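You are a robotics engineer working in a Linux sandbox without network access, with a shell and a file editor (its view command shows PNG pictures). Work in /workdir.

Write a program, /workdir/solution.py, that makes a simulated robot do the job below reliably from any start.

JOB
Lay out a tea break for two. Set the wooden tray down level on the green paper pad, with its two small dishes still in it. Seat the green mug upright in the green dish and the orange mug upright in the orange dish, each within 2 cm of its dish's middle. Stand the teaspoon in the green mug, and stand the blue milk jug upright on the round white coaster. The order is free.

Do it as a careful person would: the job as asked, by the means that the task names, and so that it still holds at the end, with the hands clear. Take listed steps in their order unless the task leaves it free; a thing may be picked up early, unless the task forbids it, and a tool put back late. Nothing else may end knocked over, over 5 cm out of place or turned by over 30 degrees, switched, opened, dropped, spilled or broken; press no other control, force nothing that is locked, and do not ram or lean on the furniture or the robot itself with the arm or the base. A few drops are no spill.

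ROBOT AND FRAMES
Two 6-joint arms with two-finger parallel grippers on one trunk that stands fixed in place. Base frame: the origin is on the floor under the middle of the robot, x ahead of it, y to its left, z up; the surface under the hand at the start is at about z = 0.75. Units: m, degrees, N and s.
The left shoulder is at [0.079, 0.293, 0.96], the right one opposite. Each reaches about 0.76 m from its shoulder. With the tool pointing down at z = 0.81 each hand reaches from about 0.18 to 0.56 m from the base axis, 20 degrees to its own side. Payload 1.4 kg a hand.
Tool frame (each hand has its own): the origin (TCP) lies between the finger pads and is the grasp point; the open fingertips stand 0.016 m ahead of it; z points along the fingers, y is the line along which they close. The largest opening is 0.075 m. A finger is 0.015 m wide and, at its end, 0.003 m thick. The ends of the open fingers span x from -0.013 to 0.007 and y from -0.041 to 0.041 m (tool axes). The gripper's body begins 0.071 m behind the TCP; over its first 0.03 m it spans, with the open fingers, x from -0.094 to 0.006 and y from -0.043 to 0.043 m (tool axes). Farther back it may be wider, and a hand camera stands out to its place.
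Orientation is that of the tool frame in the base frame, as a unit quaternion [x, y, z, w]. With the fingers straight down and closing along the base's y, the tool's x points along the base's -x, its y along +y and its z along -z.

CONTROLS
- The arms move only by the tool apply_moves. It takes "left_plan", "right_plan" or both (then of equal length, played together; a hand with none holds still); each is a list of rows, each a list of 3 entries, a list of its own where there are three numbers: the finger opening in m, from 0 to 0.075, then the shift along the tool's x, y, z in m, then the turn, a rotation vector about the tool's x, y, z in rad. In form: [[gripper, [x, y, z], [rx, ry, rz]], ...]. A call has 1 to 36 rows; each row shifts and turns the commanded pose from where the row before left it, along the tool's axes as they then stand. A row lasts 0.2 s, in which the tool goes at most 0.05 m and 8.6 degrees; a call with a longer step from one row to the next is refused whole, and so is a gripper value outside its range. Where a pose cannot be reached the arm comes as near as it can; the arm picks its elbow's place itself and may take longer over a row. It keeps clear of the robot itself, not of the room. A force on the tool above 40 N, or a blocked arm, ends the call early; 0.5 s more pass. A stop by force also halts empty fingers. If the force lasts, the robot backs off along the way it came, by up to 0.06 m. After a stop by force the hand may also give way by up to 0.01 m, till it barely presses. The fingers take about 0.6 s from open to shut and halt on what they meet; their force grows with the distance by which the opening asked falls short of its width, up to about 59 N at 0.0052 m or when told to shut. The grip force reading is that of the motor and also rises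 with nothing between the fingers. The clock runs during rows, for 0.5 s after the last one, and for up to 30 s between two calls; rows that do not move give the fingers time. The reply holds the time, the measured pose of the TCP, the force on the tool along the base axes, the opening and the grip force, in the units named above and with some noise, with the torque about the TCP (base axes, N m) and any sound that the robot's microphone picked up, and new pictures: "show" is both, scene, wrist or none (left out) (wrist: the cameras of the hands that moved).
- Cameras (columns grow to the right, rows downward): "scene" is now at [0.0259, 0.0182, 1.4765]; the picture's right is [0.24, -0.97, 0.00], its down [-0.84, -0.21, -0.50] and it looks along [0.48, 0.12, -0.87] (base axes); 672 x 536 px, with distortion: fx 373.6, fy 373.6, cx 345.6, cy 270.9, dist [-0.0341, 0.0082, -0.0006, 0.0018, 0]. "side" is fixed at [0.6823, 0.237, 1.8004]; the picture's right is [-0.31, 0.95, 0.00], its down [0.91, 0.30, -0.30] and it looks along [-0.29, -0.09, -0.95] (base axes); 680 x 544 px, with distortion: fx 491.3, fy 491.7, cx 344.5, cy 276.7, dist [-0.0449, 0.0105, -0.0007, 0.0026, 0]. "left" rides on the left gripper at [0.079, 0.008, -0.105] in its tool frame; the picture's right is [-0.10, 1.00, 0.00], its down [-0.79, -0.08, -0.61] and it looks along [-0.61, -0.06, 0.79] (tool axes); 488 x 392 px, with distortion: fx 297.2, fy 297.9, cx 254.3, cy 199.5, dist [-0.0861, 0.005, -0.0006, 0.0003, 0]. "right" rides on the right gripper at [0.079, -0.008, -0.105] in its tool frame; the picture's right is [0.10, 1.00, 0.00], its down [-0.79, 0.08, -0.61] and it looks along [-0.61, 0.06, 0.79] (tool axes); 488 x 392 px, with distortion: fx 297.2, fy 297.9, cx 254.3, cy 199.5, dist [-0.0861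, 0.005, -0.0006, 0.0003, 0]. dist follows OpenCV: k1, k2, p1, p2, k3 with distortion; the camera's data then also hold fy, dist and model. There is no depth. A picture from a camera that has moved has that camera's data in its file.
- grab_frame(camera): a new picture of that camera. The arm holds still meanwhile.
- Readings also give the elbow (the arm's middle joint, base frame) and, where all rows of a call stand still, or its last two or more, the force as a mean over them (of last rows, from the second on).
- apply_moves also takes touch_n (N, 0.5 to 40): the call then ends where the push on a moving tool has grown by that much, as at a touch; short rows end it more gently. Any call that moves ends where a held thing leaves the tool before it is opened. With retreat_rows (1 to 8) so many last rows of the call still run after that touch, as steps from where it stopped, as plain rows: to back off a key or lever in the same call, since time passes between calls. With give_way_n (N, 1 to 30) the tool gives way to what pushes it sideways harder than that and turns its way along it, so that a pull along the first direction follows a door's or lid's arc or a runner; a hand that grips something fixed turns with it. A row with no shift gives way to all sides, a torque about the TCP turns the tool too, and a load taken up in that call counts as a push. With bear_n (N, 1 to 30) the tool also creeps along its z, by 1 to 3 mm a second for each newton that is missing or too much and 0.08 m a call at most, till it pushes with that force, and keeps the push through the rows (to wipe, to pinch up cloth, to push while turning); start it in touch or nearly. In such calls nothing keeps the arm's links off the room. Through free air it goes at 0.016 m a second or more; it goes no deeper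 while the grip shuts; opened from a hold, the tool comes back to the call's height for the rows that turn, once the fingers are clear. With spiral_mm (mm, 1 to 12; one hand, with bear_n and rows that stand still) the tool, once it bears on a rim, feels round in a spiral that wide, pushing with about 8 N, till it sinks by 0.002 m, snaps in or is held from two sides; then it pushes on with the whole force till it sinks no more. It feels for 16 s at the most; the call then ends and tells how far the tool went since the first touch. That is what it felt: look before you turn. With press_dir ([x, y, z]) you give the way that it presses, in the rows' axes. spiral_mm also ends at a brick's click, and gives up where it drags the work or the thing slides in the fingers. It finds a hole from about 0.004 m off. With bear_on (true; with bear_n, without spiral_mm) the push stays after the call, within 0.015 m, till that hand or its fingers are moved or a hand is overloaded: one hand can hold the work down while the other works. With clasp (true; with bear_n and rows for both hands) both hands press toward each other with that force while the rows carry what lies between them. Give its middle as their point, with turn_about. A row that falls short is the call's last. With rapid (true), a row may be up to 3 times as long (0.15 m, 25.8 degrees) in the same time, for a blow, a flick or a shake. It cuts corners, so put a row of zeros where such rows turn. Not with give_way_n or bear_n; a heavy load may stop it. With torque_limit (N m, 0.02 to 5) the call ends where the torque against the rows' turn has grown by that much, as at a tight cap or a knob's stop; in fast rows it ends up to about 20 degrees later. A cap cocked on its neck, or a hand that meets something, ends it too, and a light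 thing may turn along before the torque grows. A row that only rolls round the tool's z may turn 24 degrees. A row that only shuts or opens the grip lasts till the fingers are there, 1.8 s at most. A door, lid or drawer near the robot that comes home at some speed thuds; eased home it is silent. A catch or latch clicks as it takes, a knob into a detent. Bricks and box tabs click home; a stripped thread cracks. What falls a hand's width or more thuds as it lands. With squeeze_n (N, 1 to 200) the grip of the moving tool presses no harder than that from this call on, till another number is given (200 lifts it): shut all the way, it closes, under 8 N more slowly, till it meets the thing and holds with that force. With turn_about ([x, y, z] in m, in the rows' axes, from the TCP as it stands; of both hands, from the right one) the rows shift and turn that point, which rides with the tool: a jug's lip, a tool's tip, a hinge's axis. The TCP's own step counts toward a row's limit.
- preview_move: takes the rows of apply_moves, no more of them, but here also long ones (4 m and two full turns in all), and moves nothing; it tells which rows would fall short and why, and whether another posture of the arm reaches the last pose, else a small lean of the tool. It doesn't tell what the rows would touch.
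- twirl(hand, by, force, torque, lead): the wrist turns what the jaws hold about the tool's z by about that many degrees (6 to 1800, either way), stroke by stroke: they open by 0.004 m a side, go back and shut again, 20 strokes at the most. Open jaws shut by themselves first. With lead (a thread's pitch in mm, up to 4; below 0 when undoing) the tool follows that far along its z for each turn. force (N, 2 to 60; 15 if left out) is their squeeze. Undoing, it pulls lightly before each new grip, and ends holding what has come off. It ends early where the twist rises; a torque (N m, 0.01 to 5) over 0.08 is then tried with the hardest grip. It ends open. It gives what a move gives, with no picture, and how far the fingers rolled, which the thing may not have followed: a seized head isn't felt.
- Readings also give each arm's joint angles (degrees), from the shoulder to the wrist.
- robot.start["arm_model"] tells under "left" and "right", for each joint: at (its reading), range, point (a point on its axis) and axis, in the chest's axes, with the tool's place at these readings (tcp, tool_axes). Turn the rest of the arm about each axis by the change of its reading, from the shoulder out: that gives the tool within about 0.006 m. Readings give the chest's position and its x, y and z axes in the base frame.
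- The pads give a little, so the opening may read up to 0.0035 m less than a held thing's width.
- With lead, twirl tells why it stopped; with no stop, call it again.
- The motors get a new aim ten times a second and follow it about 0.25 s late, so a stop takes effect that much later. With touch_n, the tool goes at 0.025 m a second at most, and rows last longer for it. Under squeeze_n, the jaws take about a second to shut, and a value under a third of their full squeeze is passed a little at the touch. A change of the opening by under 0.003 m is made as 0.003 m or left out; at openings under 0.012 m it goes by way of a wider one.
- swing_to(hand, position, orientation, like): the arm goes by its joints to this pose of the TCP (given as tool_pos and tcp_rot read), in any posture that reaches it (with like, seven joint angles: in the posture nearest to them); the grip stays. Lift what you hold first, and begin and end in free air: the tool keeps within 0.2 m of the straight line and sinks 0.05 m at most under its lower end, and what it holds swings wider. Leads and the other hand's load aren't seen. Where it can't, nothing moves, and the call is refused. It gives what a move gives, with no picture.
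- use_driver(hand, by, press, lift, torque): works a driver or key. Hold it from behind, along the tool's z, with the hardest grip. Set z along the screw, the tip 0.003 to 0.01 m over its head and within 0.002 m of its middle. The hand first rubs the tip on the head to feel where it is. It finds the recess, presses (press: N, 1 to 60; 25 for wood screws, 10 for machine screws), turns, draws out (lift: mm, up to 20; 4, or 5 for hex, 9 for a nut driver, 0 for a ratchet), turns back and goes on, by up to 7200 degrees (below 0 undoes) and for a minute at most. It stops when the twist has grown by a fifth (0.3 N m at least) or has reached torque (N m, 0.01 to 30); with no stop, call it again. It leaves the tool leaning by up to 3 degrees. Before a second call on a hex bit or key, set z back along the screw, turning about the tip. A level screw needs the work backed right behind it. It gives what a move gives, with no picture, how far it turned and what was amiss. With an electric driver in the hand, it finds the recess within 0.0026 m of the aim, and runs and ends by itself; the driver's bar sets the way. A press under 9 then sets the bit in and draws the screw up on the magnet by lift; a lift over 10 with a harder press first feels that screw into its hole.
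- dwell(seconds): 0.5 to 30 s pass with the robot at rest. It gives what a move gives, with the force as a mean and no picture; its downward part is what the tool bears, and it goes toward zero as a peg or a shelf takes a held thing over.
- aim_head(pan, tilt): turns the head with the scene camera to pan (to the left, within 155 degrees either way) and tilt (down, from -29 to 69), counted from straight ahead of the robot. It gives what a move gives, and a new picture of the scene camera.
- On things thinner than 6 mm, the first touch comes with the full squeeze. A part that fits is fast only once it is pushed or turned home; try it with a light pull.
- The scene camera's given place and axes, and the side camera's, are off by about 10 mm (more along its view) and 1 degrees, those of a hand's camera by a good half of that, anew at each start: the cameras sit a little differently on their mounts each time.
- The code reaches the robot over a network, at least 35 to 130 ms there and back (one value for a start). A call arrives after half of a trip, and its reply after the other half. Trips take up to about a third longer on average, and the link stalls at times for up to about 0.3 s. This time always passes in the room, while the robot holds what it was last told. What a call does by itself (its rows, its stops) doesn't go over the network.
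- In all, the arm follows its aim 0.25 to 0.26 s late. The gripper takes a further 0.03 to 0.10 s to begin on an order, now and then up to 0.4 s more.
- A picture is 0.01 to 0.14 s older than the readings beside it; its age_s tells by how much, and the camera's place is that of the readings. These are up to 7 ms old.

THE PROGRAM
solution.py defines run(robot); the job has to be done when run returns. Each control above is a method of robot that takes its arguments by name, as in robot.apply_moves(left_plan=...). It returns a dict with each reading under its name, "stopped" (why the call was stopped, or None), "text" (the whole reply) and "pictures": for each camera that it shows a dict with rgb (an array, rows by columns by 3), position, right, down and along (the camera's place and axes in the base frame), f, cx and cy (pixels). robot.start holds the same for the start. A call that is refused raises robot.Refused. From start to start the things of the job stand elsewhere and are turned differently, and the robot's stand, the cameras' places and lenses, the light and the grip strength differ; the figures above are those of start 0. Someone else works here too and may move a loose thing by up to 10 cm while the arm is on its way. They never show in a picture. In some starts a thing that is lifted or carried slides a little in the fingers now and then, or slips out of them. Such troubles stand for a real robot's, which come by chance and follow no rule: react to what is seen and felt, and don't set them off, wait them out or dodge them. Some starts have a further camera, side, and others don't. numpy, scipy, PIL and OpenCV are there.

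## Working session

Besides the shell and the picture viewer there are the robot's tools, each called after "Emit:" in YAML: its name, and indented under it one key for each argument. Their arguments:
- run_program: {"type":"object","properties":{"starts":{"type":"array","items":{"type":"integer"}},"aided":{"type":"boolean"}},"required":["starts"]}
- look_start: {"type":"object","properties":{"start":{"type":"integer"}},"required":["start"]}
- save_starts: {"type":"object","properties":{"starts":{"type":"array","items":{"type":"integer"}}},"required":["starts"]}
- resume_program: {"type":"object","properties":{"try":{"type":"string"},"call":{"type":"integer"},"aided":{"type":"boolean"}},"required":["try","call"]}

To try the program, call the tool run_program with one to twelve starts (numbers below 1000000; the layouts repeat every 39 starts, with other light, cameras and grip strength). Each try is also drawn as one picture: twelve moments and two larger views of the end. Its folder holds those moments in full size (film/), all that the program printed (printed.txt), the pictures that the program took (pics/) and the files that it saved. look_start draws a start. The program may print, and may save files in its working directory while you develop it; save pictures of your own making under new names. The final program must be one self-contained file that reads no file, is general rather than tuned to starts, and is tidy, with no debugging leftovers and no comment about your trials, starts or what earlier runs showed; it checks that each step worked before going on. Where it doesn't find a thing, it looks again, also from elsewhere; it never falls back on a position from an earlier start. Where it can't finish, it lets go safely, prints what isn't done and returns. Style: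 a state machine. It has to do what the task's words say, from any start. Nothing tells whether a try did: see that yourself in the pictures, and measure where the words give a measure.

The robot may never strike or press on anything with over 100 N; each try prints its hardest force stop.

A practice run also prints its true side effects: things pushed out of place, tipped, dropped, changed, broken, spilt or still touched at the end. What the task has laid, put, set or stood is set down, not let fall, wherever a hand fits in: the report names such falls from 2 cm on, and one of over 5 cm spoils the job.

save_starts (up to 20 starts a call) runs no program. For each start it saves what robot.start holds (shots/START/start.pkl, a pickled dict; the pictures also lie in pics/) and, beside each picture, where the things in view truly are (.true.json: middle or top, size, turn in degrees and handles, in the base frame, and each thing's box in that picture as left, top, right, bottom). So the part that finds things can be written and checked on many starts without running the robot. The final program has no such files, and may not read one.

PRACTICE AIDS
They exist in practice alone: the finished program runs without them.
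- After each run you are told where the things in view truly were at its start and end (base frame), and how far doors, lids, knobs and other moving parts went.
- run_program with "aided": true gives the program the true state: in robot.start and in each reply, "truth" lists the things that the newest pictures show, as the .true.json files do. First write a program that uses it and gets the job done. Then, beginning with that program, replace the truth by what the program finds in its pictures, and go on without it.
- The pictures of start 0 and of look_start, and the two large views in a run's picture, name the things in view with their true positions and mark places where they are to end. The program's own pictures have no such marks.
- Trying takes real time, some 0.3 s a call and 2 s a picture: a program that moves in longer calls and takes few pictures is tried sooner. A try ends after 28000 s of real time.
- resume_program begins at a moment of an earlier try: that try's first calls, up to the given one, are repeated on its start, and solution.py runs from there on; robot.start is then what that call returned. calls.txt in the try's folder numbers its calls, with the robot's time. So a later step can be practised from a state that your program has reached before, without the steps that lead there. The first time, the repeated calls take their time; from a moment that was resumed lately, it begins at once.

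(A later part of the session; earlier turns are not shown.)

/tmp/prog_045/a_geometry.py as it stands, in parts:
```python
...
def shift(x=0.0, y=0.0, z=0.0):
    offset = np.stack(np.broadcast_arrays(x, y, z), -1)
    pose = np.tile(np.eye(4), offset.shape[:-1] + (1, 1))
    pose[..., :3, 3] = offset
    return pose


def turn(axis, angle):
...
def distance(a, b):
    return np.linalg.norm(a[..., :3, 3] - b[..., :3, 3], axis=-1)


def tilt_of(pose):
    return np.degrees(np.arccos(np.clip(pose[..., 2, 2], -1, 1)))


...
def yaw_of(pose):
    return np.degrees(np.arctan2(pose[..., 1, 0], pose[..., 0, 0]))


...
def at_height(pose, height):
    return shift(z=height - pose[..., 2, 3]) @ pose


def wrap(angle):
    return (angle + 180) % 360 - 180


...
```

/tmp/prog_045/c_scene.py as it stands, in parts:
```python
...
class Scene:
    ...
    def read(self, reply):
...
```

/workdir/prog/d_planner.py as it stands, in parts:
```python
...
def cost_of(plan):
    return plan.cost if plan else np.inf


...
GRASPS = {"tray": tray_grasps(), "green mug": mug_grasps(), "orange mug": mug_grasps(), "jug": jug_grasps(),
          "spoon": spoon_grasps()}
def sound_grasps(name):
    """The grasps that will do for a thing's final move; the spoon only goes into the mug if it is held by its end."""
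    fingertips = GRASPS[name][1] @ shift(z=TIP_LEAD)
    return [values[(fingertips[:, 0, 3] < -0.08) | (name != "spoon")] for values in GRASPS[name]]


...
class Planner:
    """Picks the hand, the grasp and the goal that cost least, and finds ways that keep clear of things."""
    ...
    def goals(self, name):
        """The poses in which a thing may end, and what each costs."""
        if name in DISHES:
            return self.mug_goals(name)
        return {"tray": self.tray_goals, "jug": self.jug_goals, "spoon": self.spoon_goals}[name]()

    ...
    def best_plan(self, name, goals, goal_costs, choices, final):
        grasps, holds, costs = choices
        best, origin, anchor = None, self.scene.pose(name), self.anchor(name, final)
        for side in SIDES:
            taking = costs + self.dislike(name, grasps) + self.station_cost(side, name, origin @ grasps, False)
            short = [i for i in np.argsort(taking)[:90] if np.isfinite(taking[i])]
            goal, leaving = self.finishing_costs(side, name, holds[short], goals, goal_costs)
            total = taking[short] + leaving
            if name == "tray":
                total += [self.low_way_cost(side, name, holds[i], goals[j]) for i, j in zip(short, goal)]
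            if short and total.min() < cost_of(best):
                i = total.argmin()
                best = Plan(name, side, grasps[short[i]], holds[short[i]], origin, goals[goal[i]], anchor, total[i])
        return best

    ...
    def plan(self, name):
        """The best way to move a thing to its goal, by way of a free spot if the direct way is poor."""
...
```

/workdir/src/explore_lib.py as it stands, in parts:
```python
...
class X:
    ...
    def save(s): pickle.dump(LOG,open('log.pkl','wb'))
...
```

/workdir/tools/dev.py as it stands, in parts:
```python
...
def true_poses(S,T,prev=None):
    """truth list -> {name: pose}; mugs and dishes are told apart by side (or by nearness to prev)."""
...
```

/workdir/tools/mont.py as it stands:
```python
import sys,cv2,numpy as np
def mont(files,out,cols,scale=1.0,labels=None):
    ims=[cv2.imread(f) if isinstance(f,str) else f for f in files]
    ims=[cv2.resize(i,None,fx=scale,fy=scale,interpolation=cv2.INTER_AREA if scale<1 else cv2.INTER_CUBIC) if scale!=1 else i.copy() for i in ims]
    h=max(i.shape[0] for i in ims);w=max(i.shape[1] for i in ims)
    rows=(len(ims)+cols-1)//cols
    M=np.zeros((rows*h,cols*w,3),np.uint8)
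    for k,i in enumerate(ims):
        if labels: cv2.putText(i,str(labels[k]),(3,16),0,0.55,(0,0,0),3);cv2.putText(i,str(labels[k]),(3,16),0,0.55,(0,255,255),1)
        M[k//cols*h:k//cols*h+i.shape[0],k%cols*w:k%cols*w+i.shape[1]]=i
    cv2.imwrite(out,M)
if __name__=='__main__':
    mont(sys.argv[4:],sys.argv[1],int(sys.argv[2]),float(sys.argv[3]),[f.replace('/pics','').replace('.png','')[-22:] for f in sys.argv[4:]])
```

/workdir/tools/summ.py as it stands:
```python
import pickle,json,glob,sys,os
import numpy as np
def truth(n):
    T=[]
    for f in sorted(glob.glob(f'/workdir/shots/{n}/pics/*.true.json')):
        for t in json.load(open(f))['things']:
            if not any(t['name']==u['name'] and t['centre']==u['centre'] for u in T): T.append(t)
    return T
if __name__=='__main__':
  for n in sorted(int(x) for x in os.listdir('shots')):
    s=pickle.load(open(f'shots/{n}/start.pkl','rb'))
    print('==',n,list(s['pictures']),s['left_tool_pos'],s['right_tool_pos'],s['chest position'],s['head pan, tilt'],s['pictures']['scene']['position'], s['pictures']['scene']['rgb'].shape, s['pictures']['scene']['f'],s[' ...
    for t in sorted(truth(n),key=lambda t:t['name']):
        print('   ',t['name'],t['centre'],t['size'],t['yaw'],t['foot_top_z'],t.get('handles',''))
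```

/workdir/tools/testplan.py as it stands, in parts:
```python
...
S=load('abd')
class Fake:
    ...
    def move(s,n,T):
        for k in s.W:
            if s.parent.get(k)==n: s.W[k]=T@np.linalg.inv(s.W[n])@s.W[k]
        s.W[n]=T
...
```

View /workdir/out/sv_a.png

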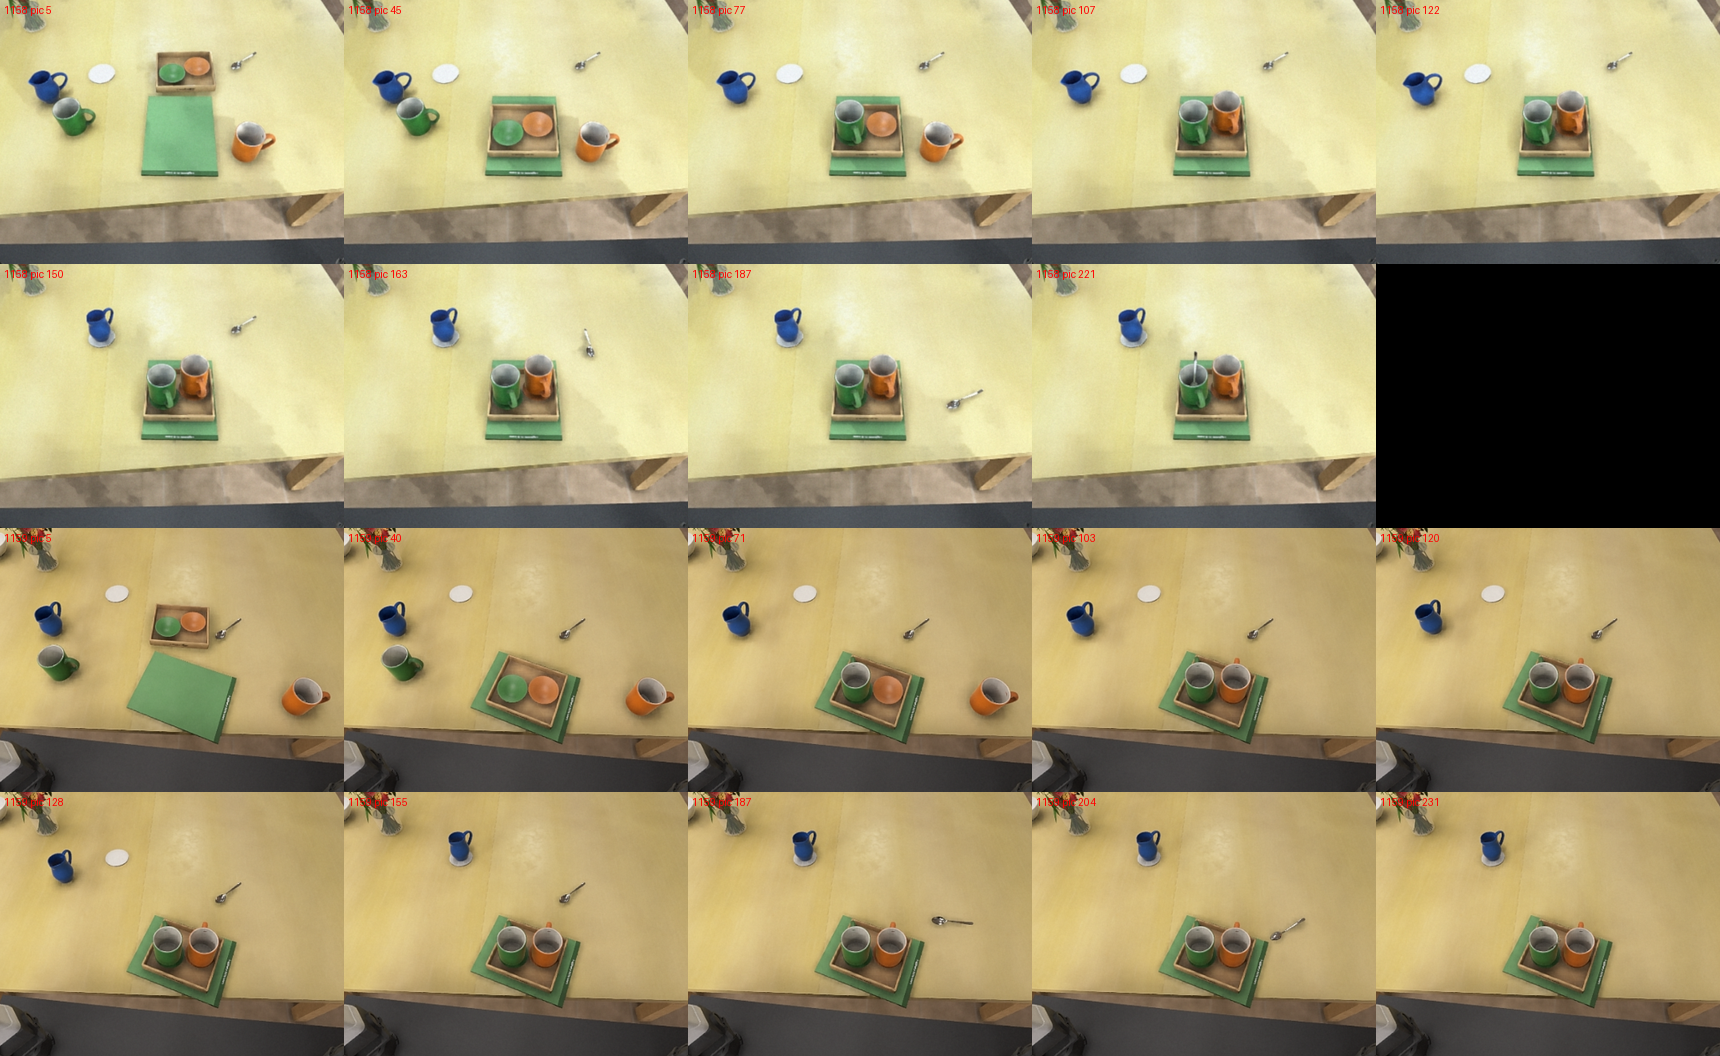

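View /workdir/out/sv_b.png

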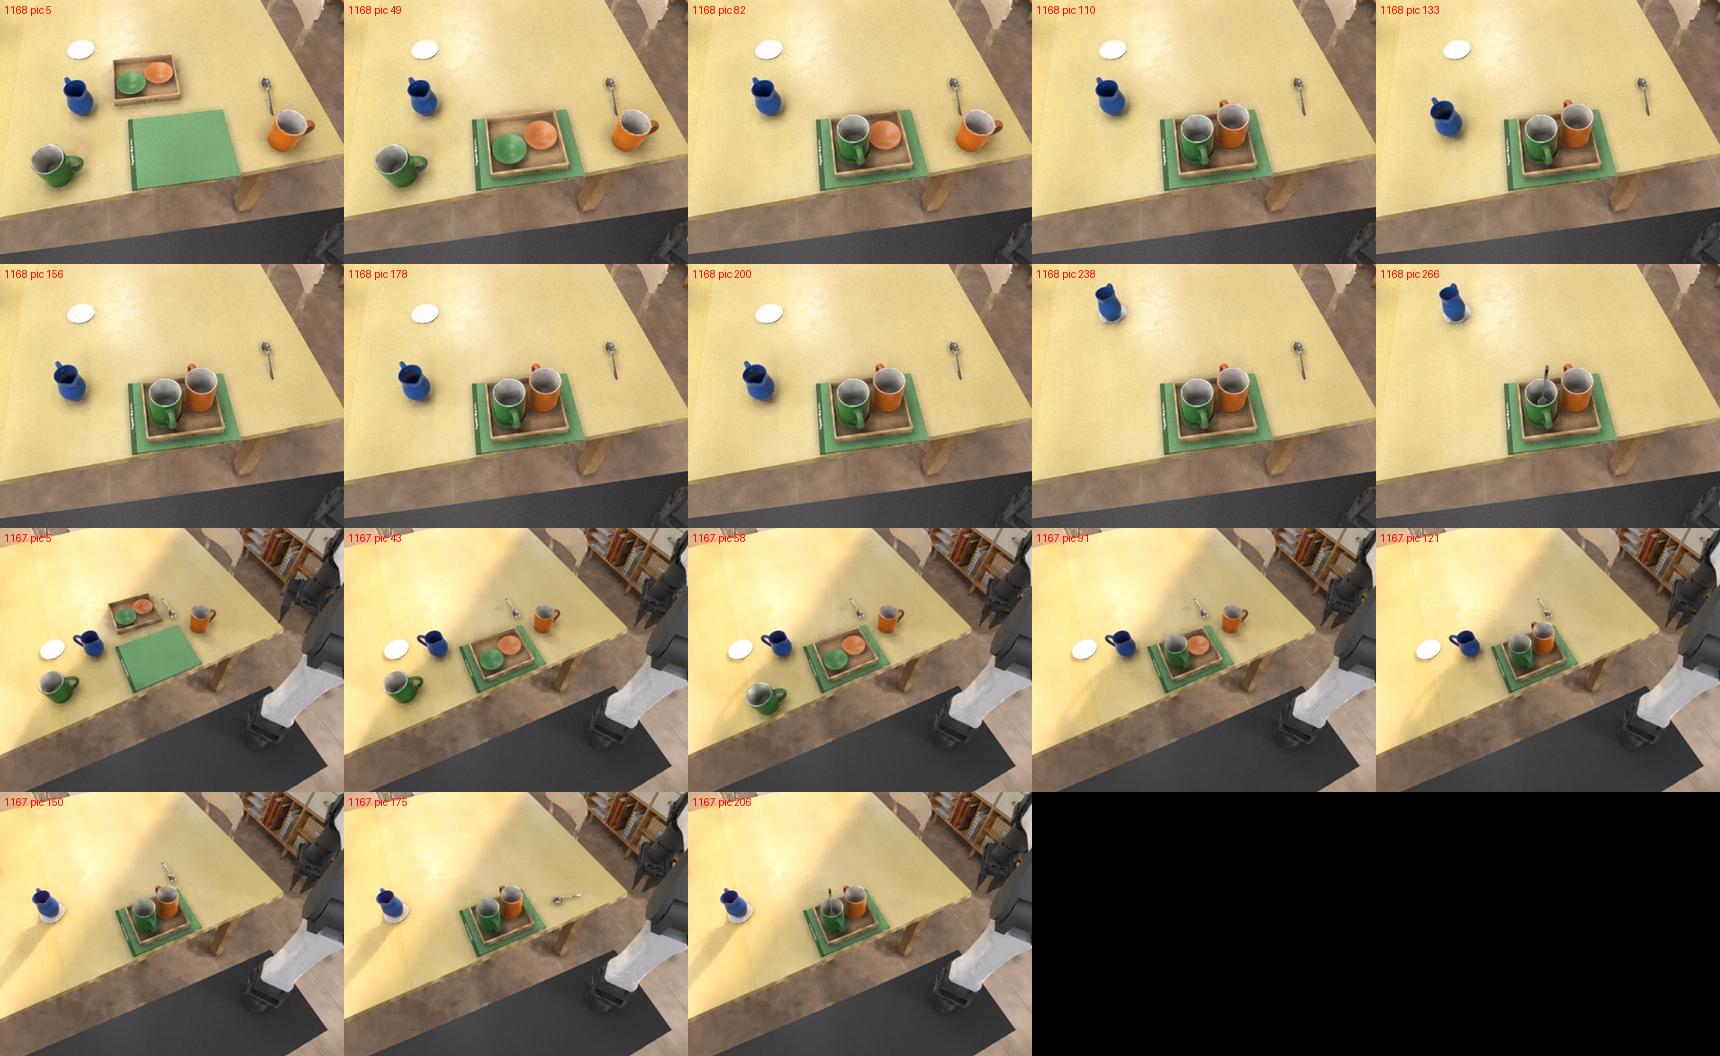

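View /workdir/out/sv_c.png

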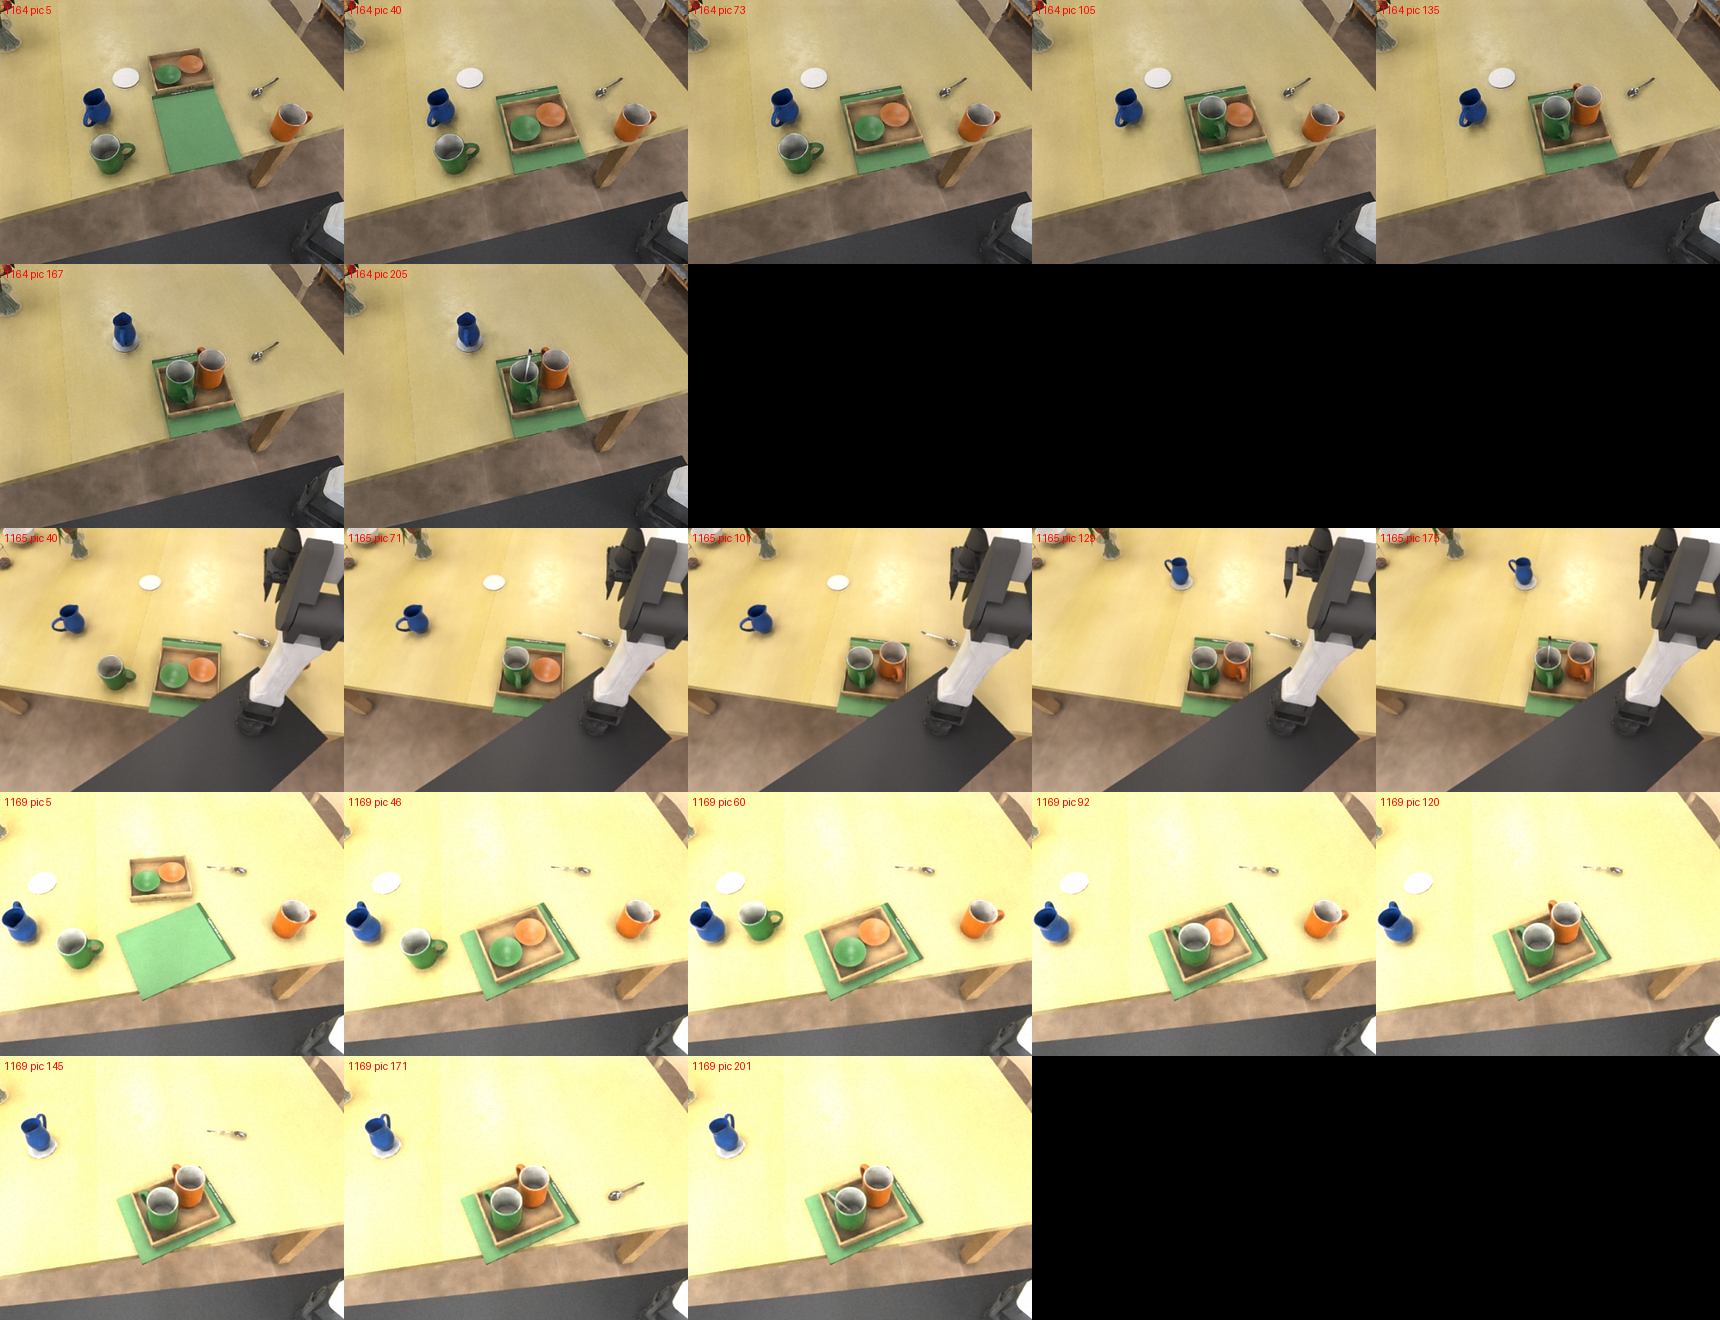

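```bash
cd /workdir && python3 - <<'P'
def seg(n,a,b):
    L=[l.split() for l in open(f'runs/046_start{n}/calls.txt')]
    out=[]
    for i in range(a,b):
        dt=float(L[i][1])-float(L[i-1][1]); k=L[i][-1]
        out.append({'grab_frame':'G','aim_head':'HEAD','dwell':'dw'}.get(k,f'{dt:.1f}'))
    print(n,f'{a}-{b}:',' '.join(out))
for s in [(1158,86,99),(1158,99,124),(1159,83,98),(1159,98,105),(1159,105,130),(1159,160,176),(1159,176,202),(1164,31,57),(1164,57,84),(1164,140,174),(1165,105,119),(1165,119,146),(1166,88,123),(1167,33,44),(1169,35,46),(1168,88,109),(1168,109,130),(1168,130,151),(1168,151,172),(1168,172,207),(1161,4,37),(1162,107,139)]: seg(*s)
from PIL import Image, ImageDraw
import glob, os
def strip(n,a,b,side):
    R=[]
    for f in sorted(glob.glob(f'runs/046_start{n}/pics/*_{side}.png')):
        k=int(os.path.basename(f)[:3])
        if a<k<b:
            im=Image.open(f).convert('RGB').resize((244,196),Image.LANCZOS); ImageDraw.Draw(im).text((3,3),f'{n} {k}',fill='red'); R.append(im)
    return R[:8]
rows=[strip(1158,107,122,'left'),strip(1159,103,128,'left'),strip(1159,187,204,'right'),strip(1164,40,73,'left'),strip(1165,129,160,'right'),strip(1168,133,156,'left'),strip(1168,200,238,'left')]
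M=Image.new('RGB',(244*8,196*len(rows)))
for j,r in enumerate(rows):
    for i,im in enumerate(r): M.paste(im,(244*i,196*j))
M.save('out/wrist046.png')
P
```

```text
1158 86-99: 6.0 G 3.9 G 3.5 G 3.5 2.8 1.4 2.1 3.0 4.6 HEAD
1158 99-124: 11.2 G 3.7 G 3.2 G 2.1 G 3.4 2.8 G 4.4 G G 1.9 G 2.0 G 2.8 1.6 1.4 3.2 G 4.8 HEAD
1159 83-98: 5.2 G 3.3 G 2.9 G 2.9 2.8 G 2.3 1.4 1.6 2.9 3.8 HEAD
1159 98-105: 11.3 G 7.9 1.2 3.0 4.1 HEAD
1159 105-130: 5.3 G 3.2 G 2.9 G 2.8 2.7 G 4.4 G G 1.8 G 2.0 G 1.8 G 2.8 1.5 2.2 3.2 G 4.6 HEAD
1159 160-176: 4.3 G 3.3 G 2.8 G 2.5 3.5 2.8 G 3.8 1.4 1.3 3.2 3.6 HEAD
1159 176-202: 6.0 G 3.8 G 3.3 G 2.6 3.6 2.8 G 8.6 G 5.5 G G 1.6 G 3.8 G 2.6 1.3 1.4 3.2 G 5.7 HEAD
1164 31-57: 7.2 dw G 3.6 dw G 2.0 G 3.1 G 2.0 G 2.1 G 3.0 2.6 G 2.2 G 2.9 1.3 1.4 3.2 G 6.8 HEAD
1164 57-84: 7.3 G 3.5 G 3.0 G 3.1 2.7 G 7.5 G 3.9 G G 2.0 G 2.9 G 2.1 G 3.2 1.4 1.4 3.4 G 4.8 HEAD
1164 140-174: 4.3 dw G 3.3 dw G 2.8 dw G 2.5 dw 3.4 2.8 dw G 6.9 dw G 5.0 G G 1.5 G 3.8 G 1.7 G 2.5 1.4 1.4 3.2 G 6.2 HEAD
1165 105-119: 4.7 G 3.7 G 2.9 G 2.7 3.8 2.4 1.4 1.5 3.2 4.1 HEAD
1165 119-146: G 6.3 G 4.1 G 3.5 G 2.7 3.7 2.8 G 8.3 G 5.2 G G 1.8 G 4.1 G 3.0 1.4 1.5 3.3 G 5.7 HEAD
1166 88-123: 6.0 G 6.6 dw G 3.1 dw G 1.9 G 2.9 G 2.9 2.4 G 5.7 G G 2.0 G 2.6 G 2.6 G 2.0 G 1.9 G 2.9 1.6 2.6 3.2 G 5.2 HEAD
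1167 33-44: 5.3 G 6.5 G 3.9 G 3.7 1.2 3.2 3.8 HEAD
1169 35-46: 5.4 G 3.5 G 3.4 G 3.9 1.2 3.2 5.4 HEAD
1168 88-109: 6.2 G 3.3 G 3.0 G 3.0 2.6 G 2.9 G G 2.0 G 2.9 1.4 1.5 3.2 G 4.3 HEAD
1168 109-130: 6.7 G 3.3 G 2.8 G 2.9 2.6 G 2.4 G G 2.7 G 2.9 1.5 1.4 3.3 G 4.3 HEAD
1168 130-151: 6.5 G 3.3 G 2.9 G 2.8 2.7 G 2.0 G G 1.9 G 2.7 1.5 1.4 3.3 G 4.2 HEAD
1168 151-172: 6.5 G 3.3 G 2.9 G 2.9 2.6 G 2.3 G G 2.6 G 2.8 1.5 1.4 3.3 G 4.3 HEAD
1168 172-207: 6.4 G 3.3 G 2.8 G 2.8 2.7 G 5.7 dw G G 1.8 dw G 1.7 dw G 2.6 dw G 2.0 dw G 3.7 dw 1.6 dw 1.4 3.5 dw G 5.2 HEAD
1161 4-37: 12.0 G 5.7 dw G 4.9 dw G 3.5 dw G 4.3 dw G 4.2 2.7 dw G 7.3 dw G G 2.0 G 2.1 G 3.0 1.4 1.5 3.4 G 4.7 HEAD
1162 107-139: 4.3 G 3.4 G 2.0 G 3.0 G 1.8 G 2.8 3.4 3.0 dw G 7.1 dw G 5.0 G G 1.6 G 3.8 G 2.9 1.3 1.4 3.2 G 6.3 HEAD
```

View /workdir/out/wrist046.png

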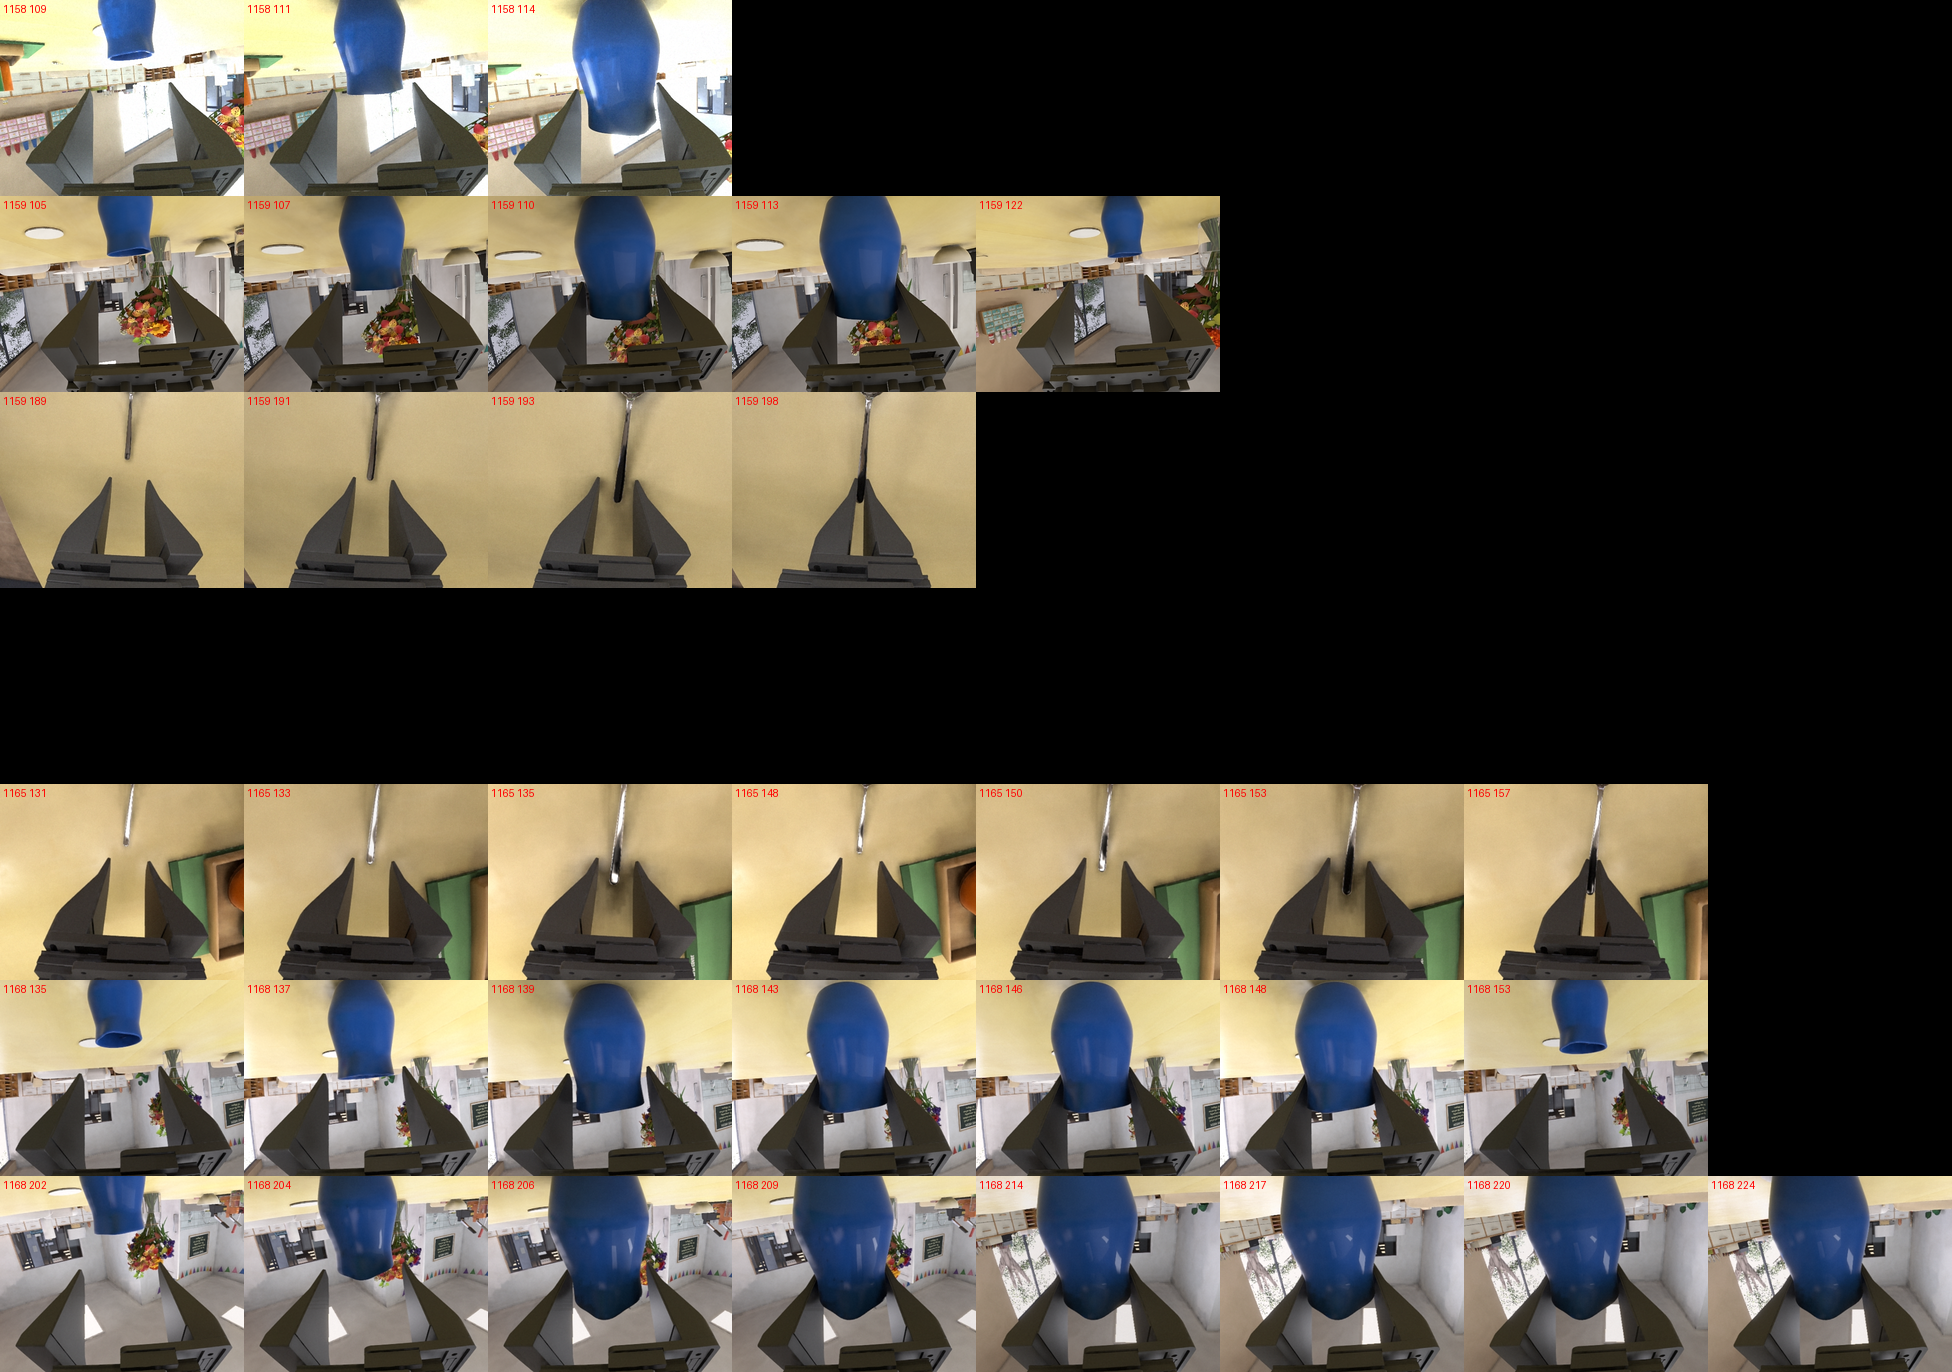

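```bash
cd /workdir && cat > tools/t_jug.py <<'P'
import sys; sys.argv=sys.argv[:1]+['999999'] if False else sys.argv
from dev import *
import re
src=open('tools/testplan.py').read().split('for n in (map')[0]; exec(src)
rng=np.random.default_rng(0)
for n in (37,3):
  for k in range(8):
    W=true_poses(S,truth(n)); sc=Fake(W); P=S.Planner(sc)
    for name in ('tray','green mug','orange mug'):
        for _ in range(3):
            p=P.plan(name); sc.move(p.name,p.goal)
            if p.final: break
    d=rng.normal(0,0.005,2); W['coaster']=S.shift(*d)@W['coaster']; out=[]; t0=time.time()
    for i in range(5):
        direct=P.best_plan('jug',*P.goals('jug'),S.sound_grasps('jug'),True)
        p=P.plan('jug')
        if p is None: out.append('NONE'); break
        out.append('%s %.1f (direct %.1f, moves %.0f mm %.0f deg)'%('final' if p.final else 'staged',p.cost,S.cost_of(direct),1000*S.distance(p.goal,p.origin),S.wrap(S.yaw_of(p.goal)-S.yaw_of(p.origin))))
        if p.final: break
        sc.move('jug',p.goal@S.shift(*rng.normal(0,0.002,2))@S.turn('z',rng.normal(0,3)))
    print(n,np.round(d*1000),' | '.join(out),'%.0fs'%(time.time()-t0),flush=True)
P
OMP_NUM_THREADS=1 timeout 560 python3 tools/t_jug.py 2>&1 | cut -c1-300
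```

```text
37 [ 1. -1.] final 7.1 (direct 7.1, moves 238 mm -36 deg) 2s
37 [3. 1.] final 7.5 (direct 7.5, moves 241 mm -36 deg) 2s
37 [-3.  2.] final 5.7 (direct 5.7, moves 241 mm -36 deg) 2s
37 [7. 5.] staged 8.7 (direct inf, moves 21 mm 0 deg) | staged 8.6 (direct inf, moves 3 mm 2 deg) | staged 8.6 (direct inf, moves 5 mm 1 deg) | staged 8.6 (direct inf, moves 3 mm 2 deg) | staged 8.6 (direct inf, moves 1 mm -3 deg) 8s
37 [2. 5.] final 7.2 (direct 7.2, moves 240 mm -36 deg) 2s
37 [ 0. -4.] final 7.2 (direct 7.2, moves 238 mm -36 deg) 2s
37 [-5. -2.] final 5.5 (direct 5.5, moves 239 mm -36 deg) 2s
37 [ 1. -5.] final 7.3 (direct 7.3, moves 239 mm -36 deg) 1s
3 [-1. -1.] final 7.0 (direct 7.0, moves 202 mm -8 deg) 1s
3 [3. 1.] final 7.8 (direct 7.8, moves 204 mm -8 deg) 1s
3 [ 2. -3.] final 7.6 (direct 7.6, moves 206 mm -8 deg) 1s
3 [-1.  4.] final 7.0 (direct 7.0, moves 200 mm -8 deg) 1s
3 [ 7. -6.] final 9.4 (direct 9.4, moves 207 mm -8 deg) 1s
3 [8. 7.] final 9.3 (direct 9.3, moves 200 mm -8 deg) 1s
3 [4. 1.] final 7.9 (direct 7.9, moves 205 mm -8 deg) 1s
3 [-2.  7.] final 6.8 (direct 6.8, moves 197 mm -8 deg) 1s
```

```bash
cd /workdir && rm -rf /tmp/prog_046 && cp -r prog /tmp/prog_046 && python3 - <<'P'
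p='prog/d_planner.py'; s=open(p).read()
a="""            short = [i for i in np.argsort(taking)[:90] if np.isfinite(taking[i])]
"""
b="""            short = [i for i in np.argsort(taking)[:90 if name == "tray" else 400] if np.isfinite(taking[i])]
"""
assert s.count(a)==1
open(p,'w').write(s.replace(a,b))
P
cat > tools/t_jug.py <<'P'
from dev import *
exec(open('tools/testplan.py').read().split('for n in (map')[0])
rng=np.random.default_rng(0)
print({k:len(v[0]) for k,v in S.GRASPS.items()})
for n in (37,3):
  for dx in (0,0.007,0.012,0.017,0.022,0.03,0.04):
    W=true_poses(S,truth(n)); sc=Fake(W); P=S.Planner(sc)
    for name in ('tray','green mug','orange mug'):
        for _ in range(3):
            p=P.plan(name); sc.move(p.name,p.goal)
            if p.final: break
    W['coaster']=S.shift(dx)@W['coaster']; out=[]; t0=time.time()
    for i in range(3):
        p=P.plan('jug')
        if p is None: out.append('NONE'); break
        out.append('%s %.1f (tilt %.0f off %.0f; moves %.0f mm %.0f deg)'%('final' if p.final else 'staged',p.cost,180-S.tilt_of(p.goal@p.hold),1000*S.distance(S.at_height(p.goal,.75),W['coaster']),1000*S.distance(p.goal,p.origin),S.wrap(S.yaw_of(p.goal)-S.yaw_of(p.origin))))
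        if p.final: break
        sc.move('jug',p.goal@S.shift(*rng.normal(0,0.002,2))@S.turn('z',rng.normal(0,3)))
    print(n,dx,' | '.join(out),'%.0fs'%(time.time()-t0),flush=True)
P
OMP_NUM_THREADS=1 timeout 560 /usr/bin/time -v python3 tools/t_jug.py 2>&1 | grep -v "^\s" | cut -c1-300; grep -n "def load" -A8 tools/dev.py src/dev.py 2>/dev/null | head -20
```

```text
timeout: failed to run command ‘/usr/bin/time’: No such file or directory
tools/dev.py:7:def load(*parts):
tools/dev.py-8-    import types
tools/dev.py-9-    m=types.ModuleType('sol'); sys.modules['sol']=m
tools/dev.py-10-    for f in sorted(glob.glob(os.environ.get('PROG','/workdir/prog')+'/*.py')):
tools/dev.py-11-        if os.path.basename(f)[0] in ''.join(parts): exec(compile(open(f).read(),f,'exec'),m.__dict__)
tools/dev.py-12-    return m
tools/dev.py-13-def true_poses(S,T,prev=None):
tools/dev.py-14-    """truth list -> {name: pose}; mugs and dishes are told apart by side (or by nearness to prev)."""
tools/dev.py-15-    out={}; tr=[t for t in T if 'tray' in t['name']]; ty=tr[0]['yaw']+90 if tr else 0
```

```bash
cd /workdir && echo "import resource; print('peak MB',resource.getrusage(0).ru_maxrss//1024)" >> tools/t_jug.py; (OMP_NUM_THREADS=1 timeout 560 python3 tools/t_jug.py > /tmp/j_new.txt 2>&1 &  PROG=/tmp/prog_046 OMP_NUM_THREADS=1 timeout 560 python3 tools/t_jug.py > /tmp/j_old.txt 2>&1; wait); echo NEW; cut -c1-220 /tmp/j_new.txt; echo OLD; cut -c1-220 /tmp/j_old.txt
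```

```text
NEW
{'tray': 984, 'green mug': 342, 'orange mug': 342, 'jug': 514, 'spoon': 2560}
37 0 final 6.6 (tilt 80 off 12; moves 244 mm -36 deg) 2s
37 0.007 final 8.6 (tilt 80 off 18; moves 245 mm -36 deg) 2s
37 0.012 NONE 2s
37 0.017 NONE 2s
37 0.022 NONE 1s
37 0.03 NONE 1s
37 0.04 NONE 1s
3 0 final 7.2 (tilt 80 off 12; moves 203 mm -8 deg) 2s
3 0.007 final 9.2 (tilt 80 off 18; moves 203 mm -8 deg) 2s
3 0.012 final 10.1 (tilt 80 off 18; moves 208 mm -8 deg) 1s
3 0.017 NONE 1s
3 0.022 NONE 1s
3 0.03 NONE 1s
3 0.04 NONE 1s
peak MB 316
OLD
{'tray': 984, 'green mug': 342, 'orange mug': 342, 'jug': 514, 'spoon': 2560}
37 0 final 7.0 (tilt 75 off 18; moves 238 mm -36 deg) 2s
37 0.007 staged 8.9 (tilt 50 off 271; moves 21 mm 0 deg) | staged 8.9 (tilt 50 off 271; moves 0 mm -2 deg) | staged 8.9 (tilt 50 off 271; moves 1 mm -1 deg) 4s
37 0.012 NONE 1s
37 0.017 NONE 1s
37 0.022 NONE 1s
37 0.03 NONE 1s
37 0.04 NONE 1s
3 0 final 7.2 (tilt 80 off 12; moves 203 mm -8 deg) 1s
3 0.007 final 9.2 (tilt 80 off 18; moves 203 mm -8 deg) 1s
3 0.012 final 10.1 (tilt 80 off 18; moves 208 mm -8 deg) 1s
3 0.017 NONE 1s
3 0.022 NONE 1s
3 0.03 NONE 1s
3 0.04 NONE 1s
peak MB 317
```

```bash
cd /workdir && cat src/devlog.py | head -70; cat tools/res.py | head -30
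```

```text
# ---- development harness
import pickle,traceback,copy,time,sys
LOG=[]; JOB=[]; NOTES=open('notes.txt','w'); TRUTH=[[]]; NOW=[0]; PREV={}
def say(*a): print(*a,file=NOTES,flush=True)
def true_poses(T,prev):
    out={}
    for keys,nm,off,dy in ((('green mug','orange mug'),'mug',.0187,0),(('green dish','orange dish'),'dish',0,90),(('jug',),'jug',.0185,0),(('pad',),'pad',0,0),(('tray',),'tray',0,90),(('coaster',),'coaster',0,0),(('spoon',),'teaspoon',-.048,0)):
        for t in T:
            if nm in t['name']:
                P=shift(*t['centre'][:2],t['foot_top_z'][0])@turn('z',t['yaw']+dy)@shift(-off)
                if nm=='teaspoon':
                    if t['centre'][1]>.8: continue
                    CEN[0]=np.array(t['centre'])
                ks=[k for k in keys if k in prev]
                if ks: out[min(ks,key=lambda k:distance(prev[k],P))]=(P,t.get('tilt',0))
    return out
class Spy:
    def __init__(s,r): s._r=r; s.start=r.start; s.Refused=r.Refused; LOG.append(dict(call='start',reply=r.start))
    def __getattr__(s,name):
        def f(**k):
            try: r=getattr(s._r,name)(**k)
            except s.Refused as e: say('   REFUSED',e); raise
            LOG.append(dict(call=name,args=k,reply={a:b for a,b in r.items() if a!='pictures'}))
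            NOW[0]=r.get('t',NOW[0])
            if r.get('truth'): TRUTH[0]=r['truth']
            if r.get('stopped'): say('   STOPPED',len(LOG)-1,r['stopped'][:70])
            for key in r:
                if 'out of reach' in key: say('   ',len(LOG)-1,key,str(r[key])[:80])
            return r
        return f
LOOKS=[]; OFF=[np.zeros(3)]; CEN=[0]; WAS=[None]
_obs=Scene.observe
def observe(s,picture,camera,wanted=()):
    before=copy.deepcopy(s.__dict__); wanted=list(wanted); t0=time.time(); shown=_obs(s,picture,camera,wanted)
    pic=dict(picture); pic['rgb']=cv2.imencode('.png',picture['rgb'])[1]
    LOOKS.append(dict(call=len(LOG)-1,before=before,after=copy.deepcopy(s.__dict__),picture=pic,camera=camera,wanted=wanted,truth=TRUTH[0]))
    W=true_poses(TRUTH[0],{k:s.pose(k) for k in s.known()}); job=JOB[0]; out=[]
    focus=[job.plan.name,SUPPORTS[job.plan.name]] if job.plan else []
    E=[(s.pose(k)-P)[:3,3]*(1,1,0) for k,(P,_) in W.items() if k not in s.missing and k!='spoon']; med=np.median(E,0) if len(E)>2 else OFF[0]; OFF[0]=med
    for k,(P,tilt) in W.items():
        T=s.pose(k); e=((T-P)[:3,3]-med)*1000;
        if k=='spoon': e=((T@shift(-.048,0,.007))[:3,3]-CEN[0]-med)*1000
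        pass; dy=wrap(yaw_of(T)-yaw_of(P))
        if k in('tray','pad'): dy=(dy+90)%180-90
        if 'dish' in k or k=='coaster': dy=0
        if k in focus[:1] or k in focus and s.held(focus[0]) or (np.abs(e).max()>15 or abs(dy)>15) and not (k=="spoon" and s.spoon_in_mug()): out.append('%s%s(%d %d %d y%d t%d/%d)'%(k[:1]+k.split()[-1][:1] if ' ' in k else k[:2],'' if k in shown else '?',*np.round(e),round(dy),round(tilt_of(T)),round(tilt)))
    say('  L%d%s%s'%(len(LOOKS)-1,camera[:2],'~' if s.turned_over else ''),*out,'MISSING %s'%sorted(s.missing) if s.missing!=WAS[0] else ''); WAS[0]=set(s.missing)
    return shown
Scene.observe=observe
def wrapstate(n):
    f=getattr(TeaBreak,n)
    def g(s):
        x=''
        if s.plan and n not in('survey','choose','search','finish'):
            a=s.arm; x='%s%s %s %s gap%.1f'%(s.plan.name,'' if s.plan.final else '*',a.side[0],np.round(a.pose[:3,3]*1000).astype(int),a.gap*1000)
            if n=='approach': x+=' cost%.1f tilt%d'%(s.plan.cost,180-tilt_of(s.grasp_pose()))
            if n in('grasp','lift','back_off'): x+=' off%s'%np.round(step_between(s.grasp_pose(),a.pose)*[1e3,1e3,1e3,57,57,57]).astype(int)
            if n=='let_go': x+=' off%s'%np.round((s.scene.pose(s.plan.name)-s.plan.goal)[:3,3]*1000).astype(int)
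        if n!='choose': say('%s c%d t%d'%(n,len(LOG)-1,NOW[0]),x)
        return f(s)
    setattr(TeaBreak,n,g)
for n in 'begin survey choose search calibrate approach drag grasp lift bring_near carry set_down let_go back_off recover finish'.split(): wrapstate(n)
_init=TeaBreak.__init__
def init(s,r): _init(s,r); JOB.append(s)
TeaBreak.__init__=init
_run=run
def run(robot):
    try: _run(Spy(robot))
import sys,glob,re
for d in sorted(glob.glob(f'/workdir/runs/{sys.argv[1]}_*')):
    out=[]
    for l in open(d+'/notes.txt'):
        w=l.split()
        if w[0] in('TOPPLED','NO'): out.append('\n   '+' '.join(w[:4]))
        if w[0]=='approach': out.append('| %s%s %s %s'%(w[3][:3],'*'*('*' in l),w[-2][4:],w[-1]))
        if w[0] in('drag','lift','let_go','back_off','recover','search'): out.append(w[0]+(re.search(r'gap(\d+)',l)[1] if w[0]=='lift' else ''))
        if w[0][0]=='L' and w[0][-2:]=='sc':
            m=re.search(r'(ju|gm|om)\??\([^)]* (t\d+/\d+)',l)
            if m: out.append(w[0][:-2]+':'+m[2])
    print(d.split('start')[1],*out)
```

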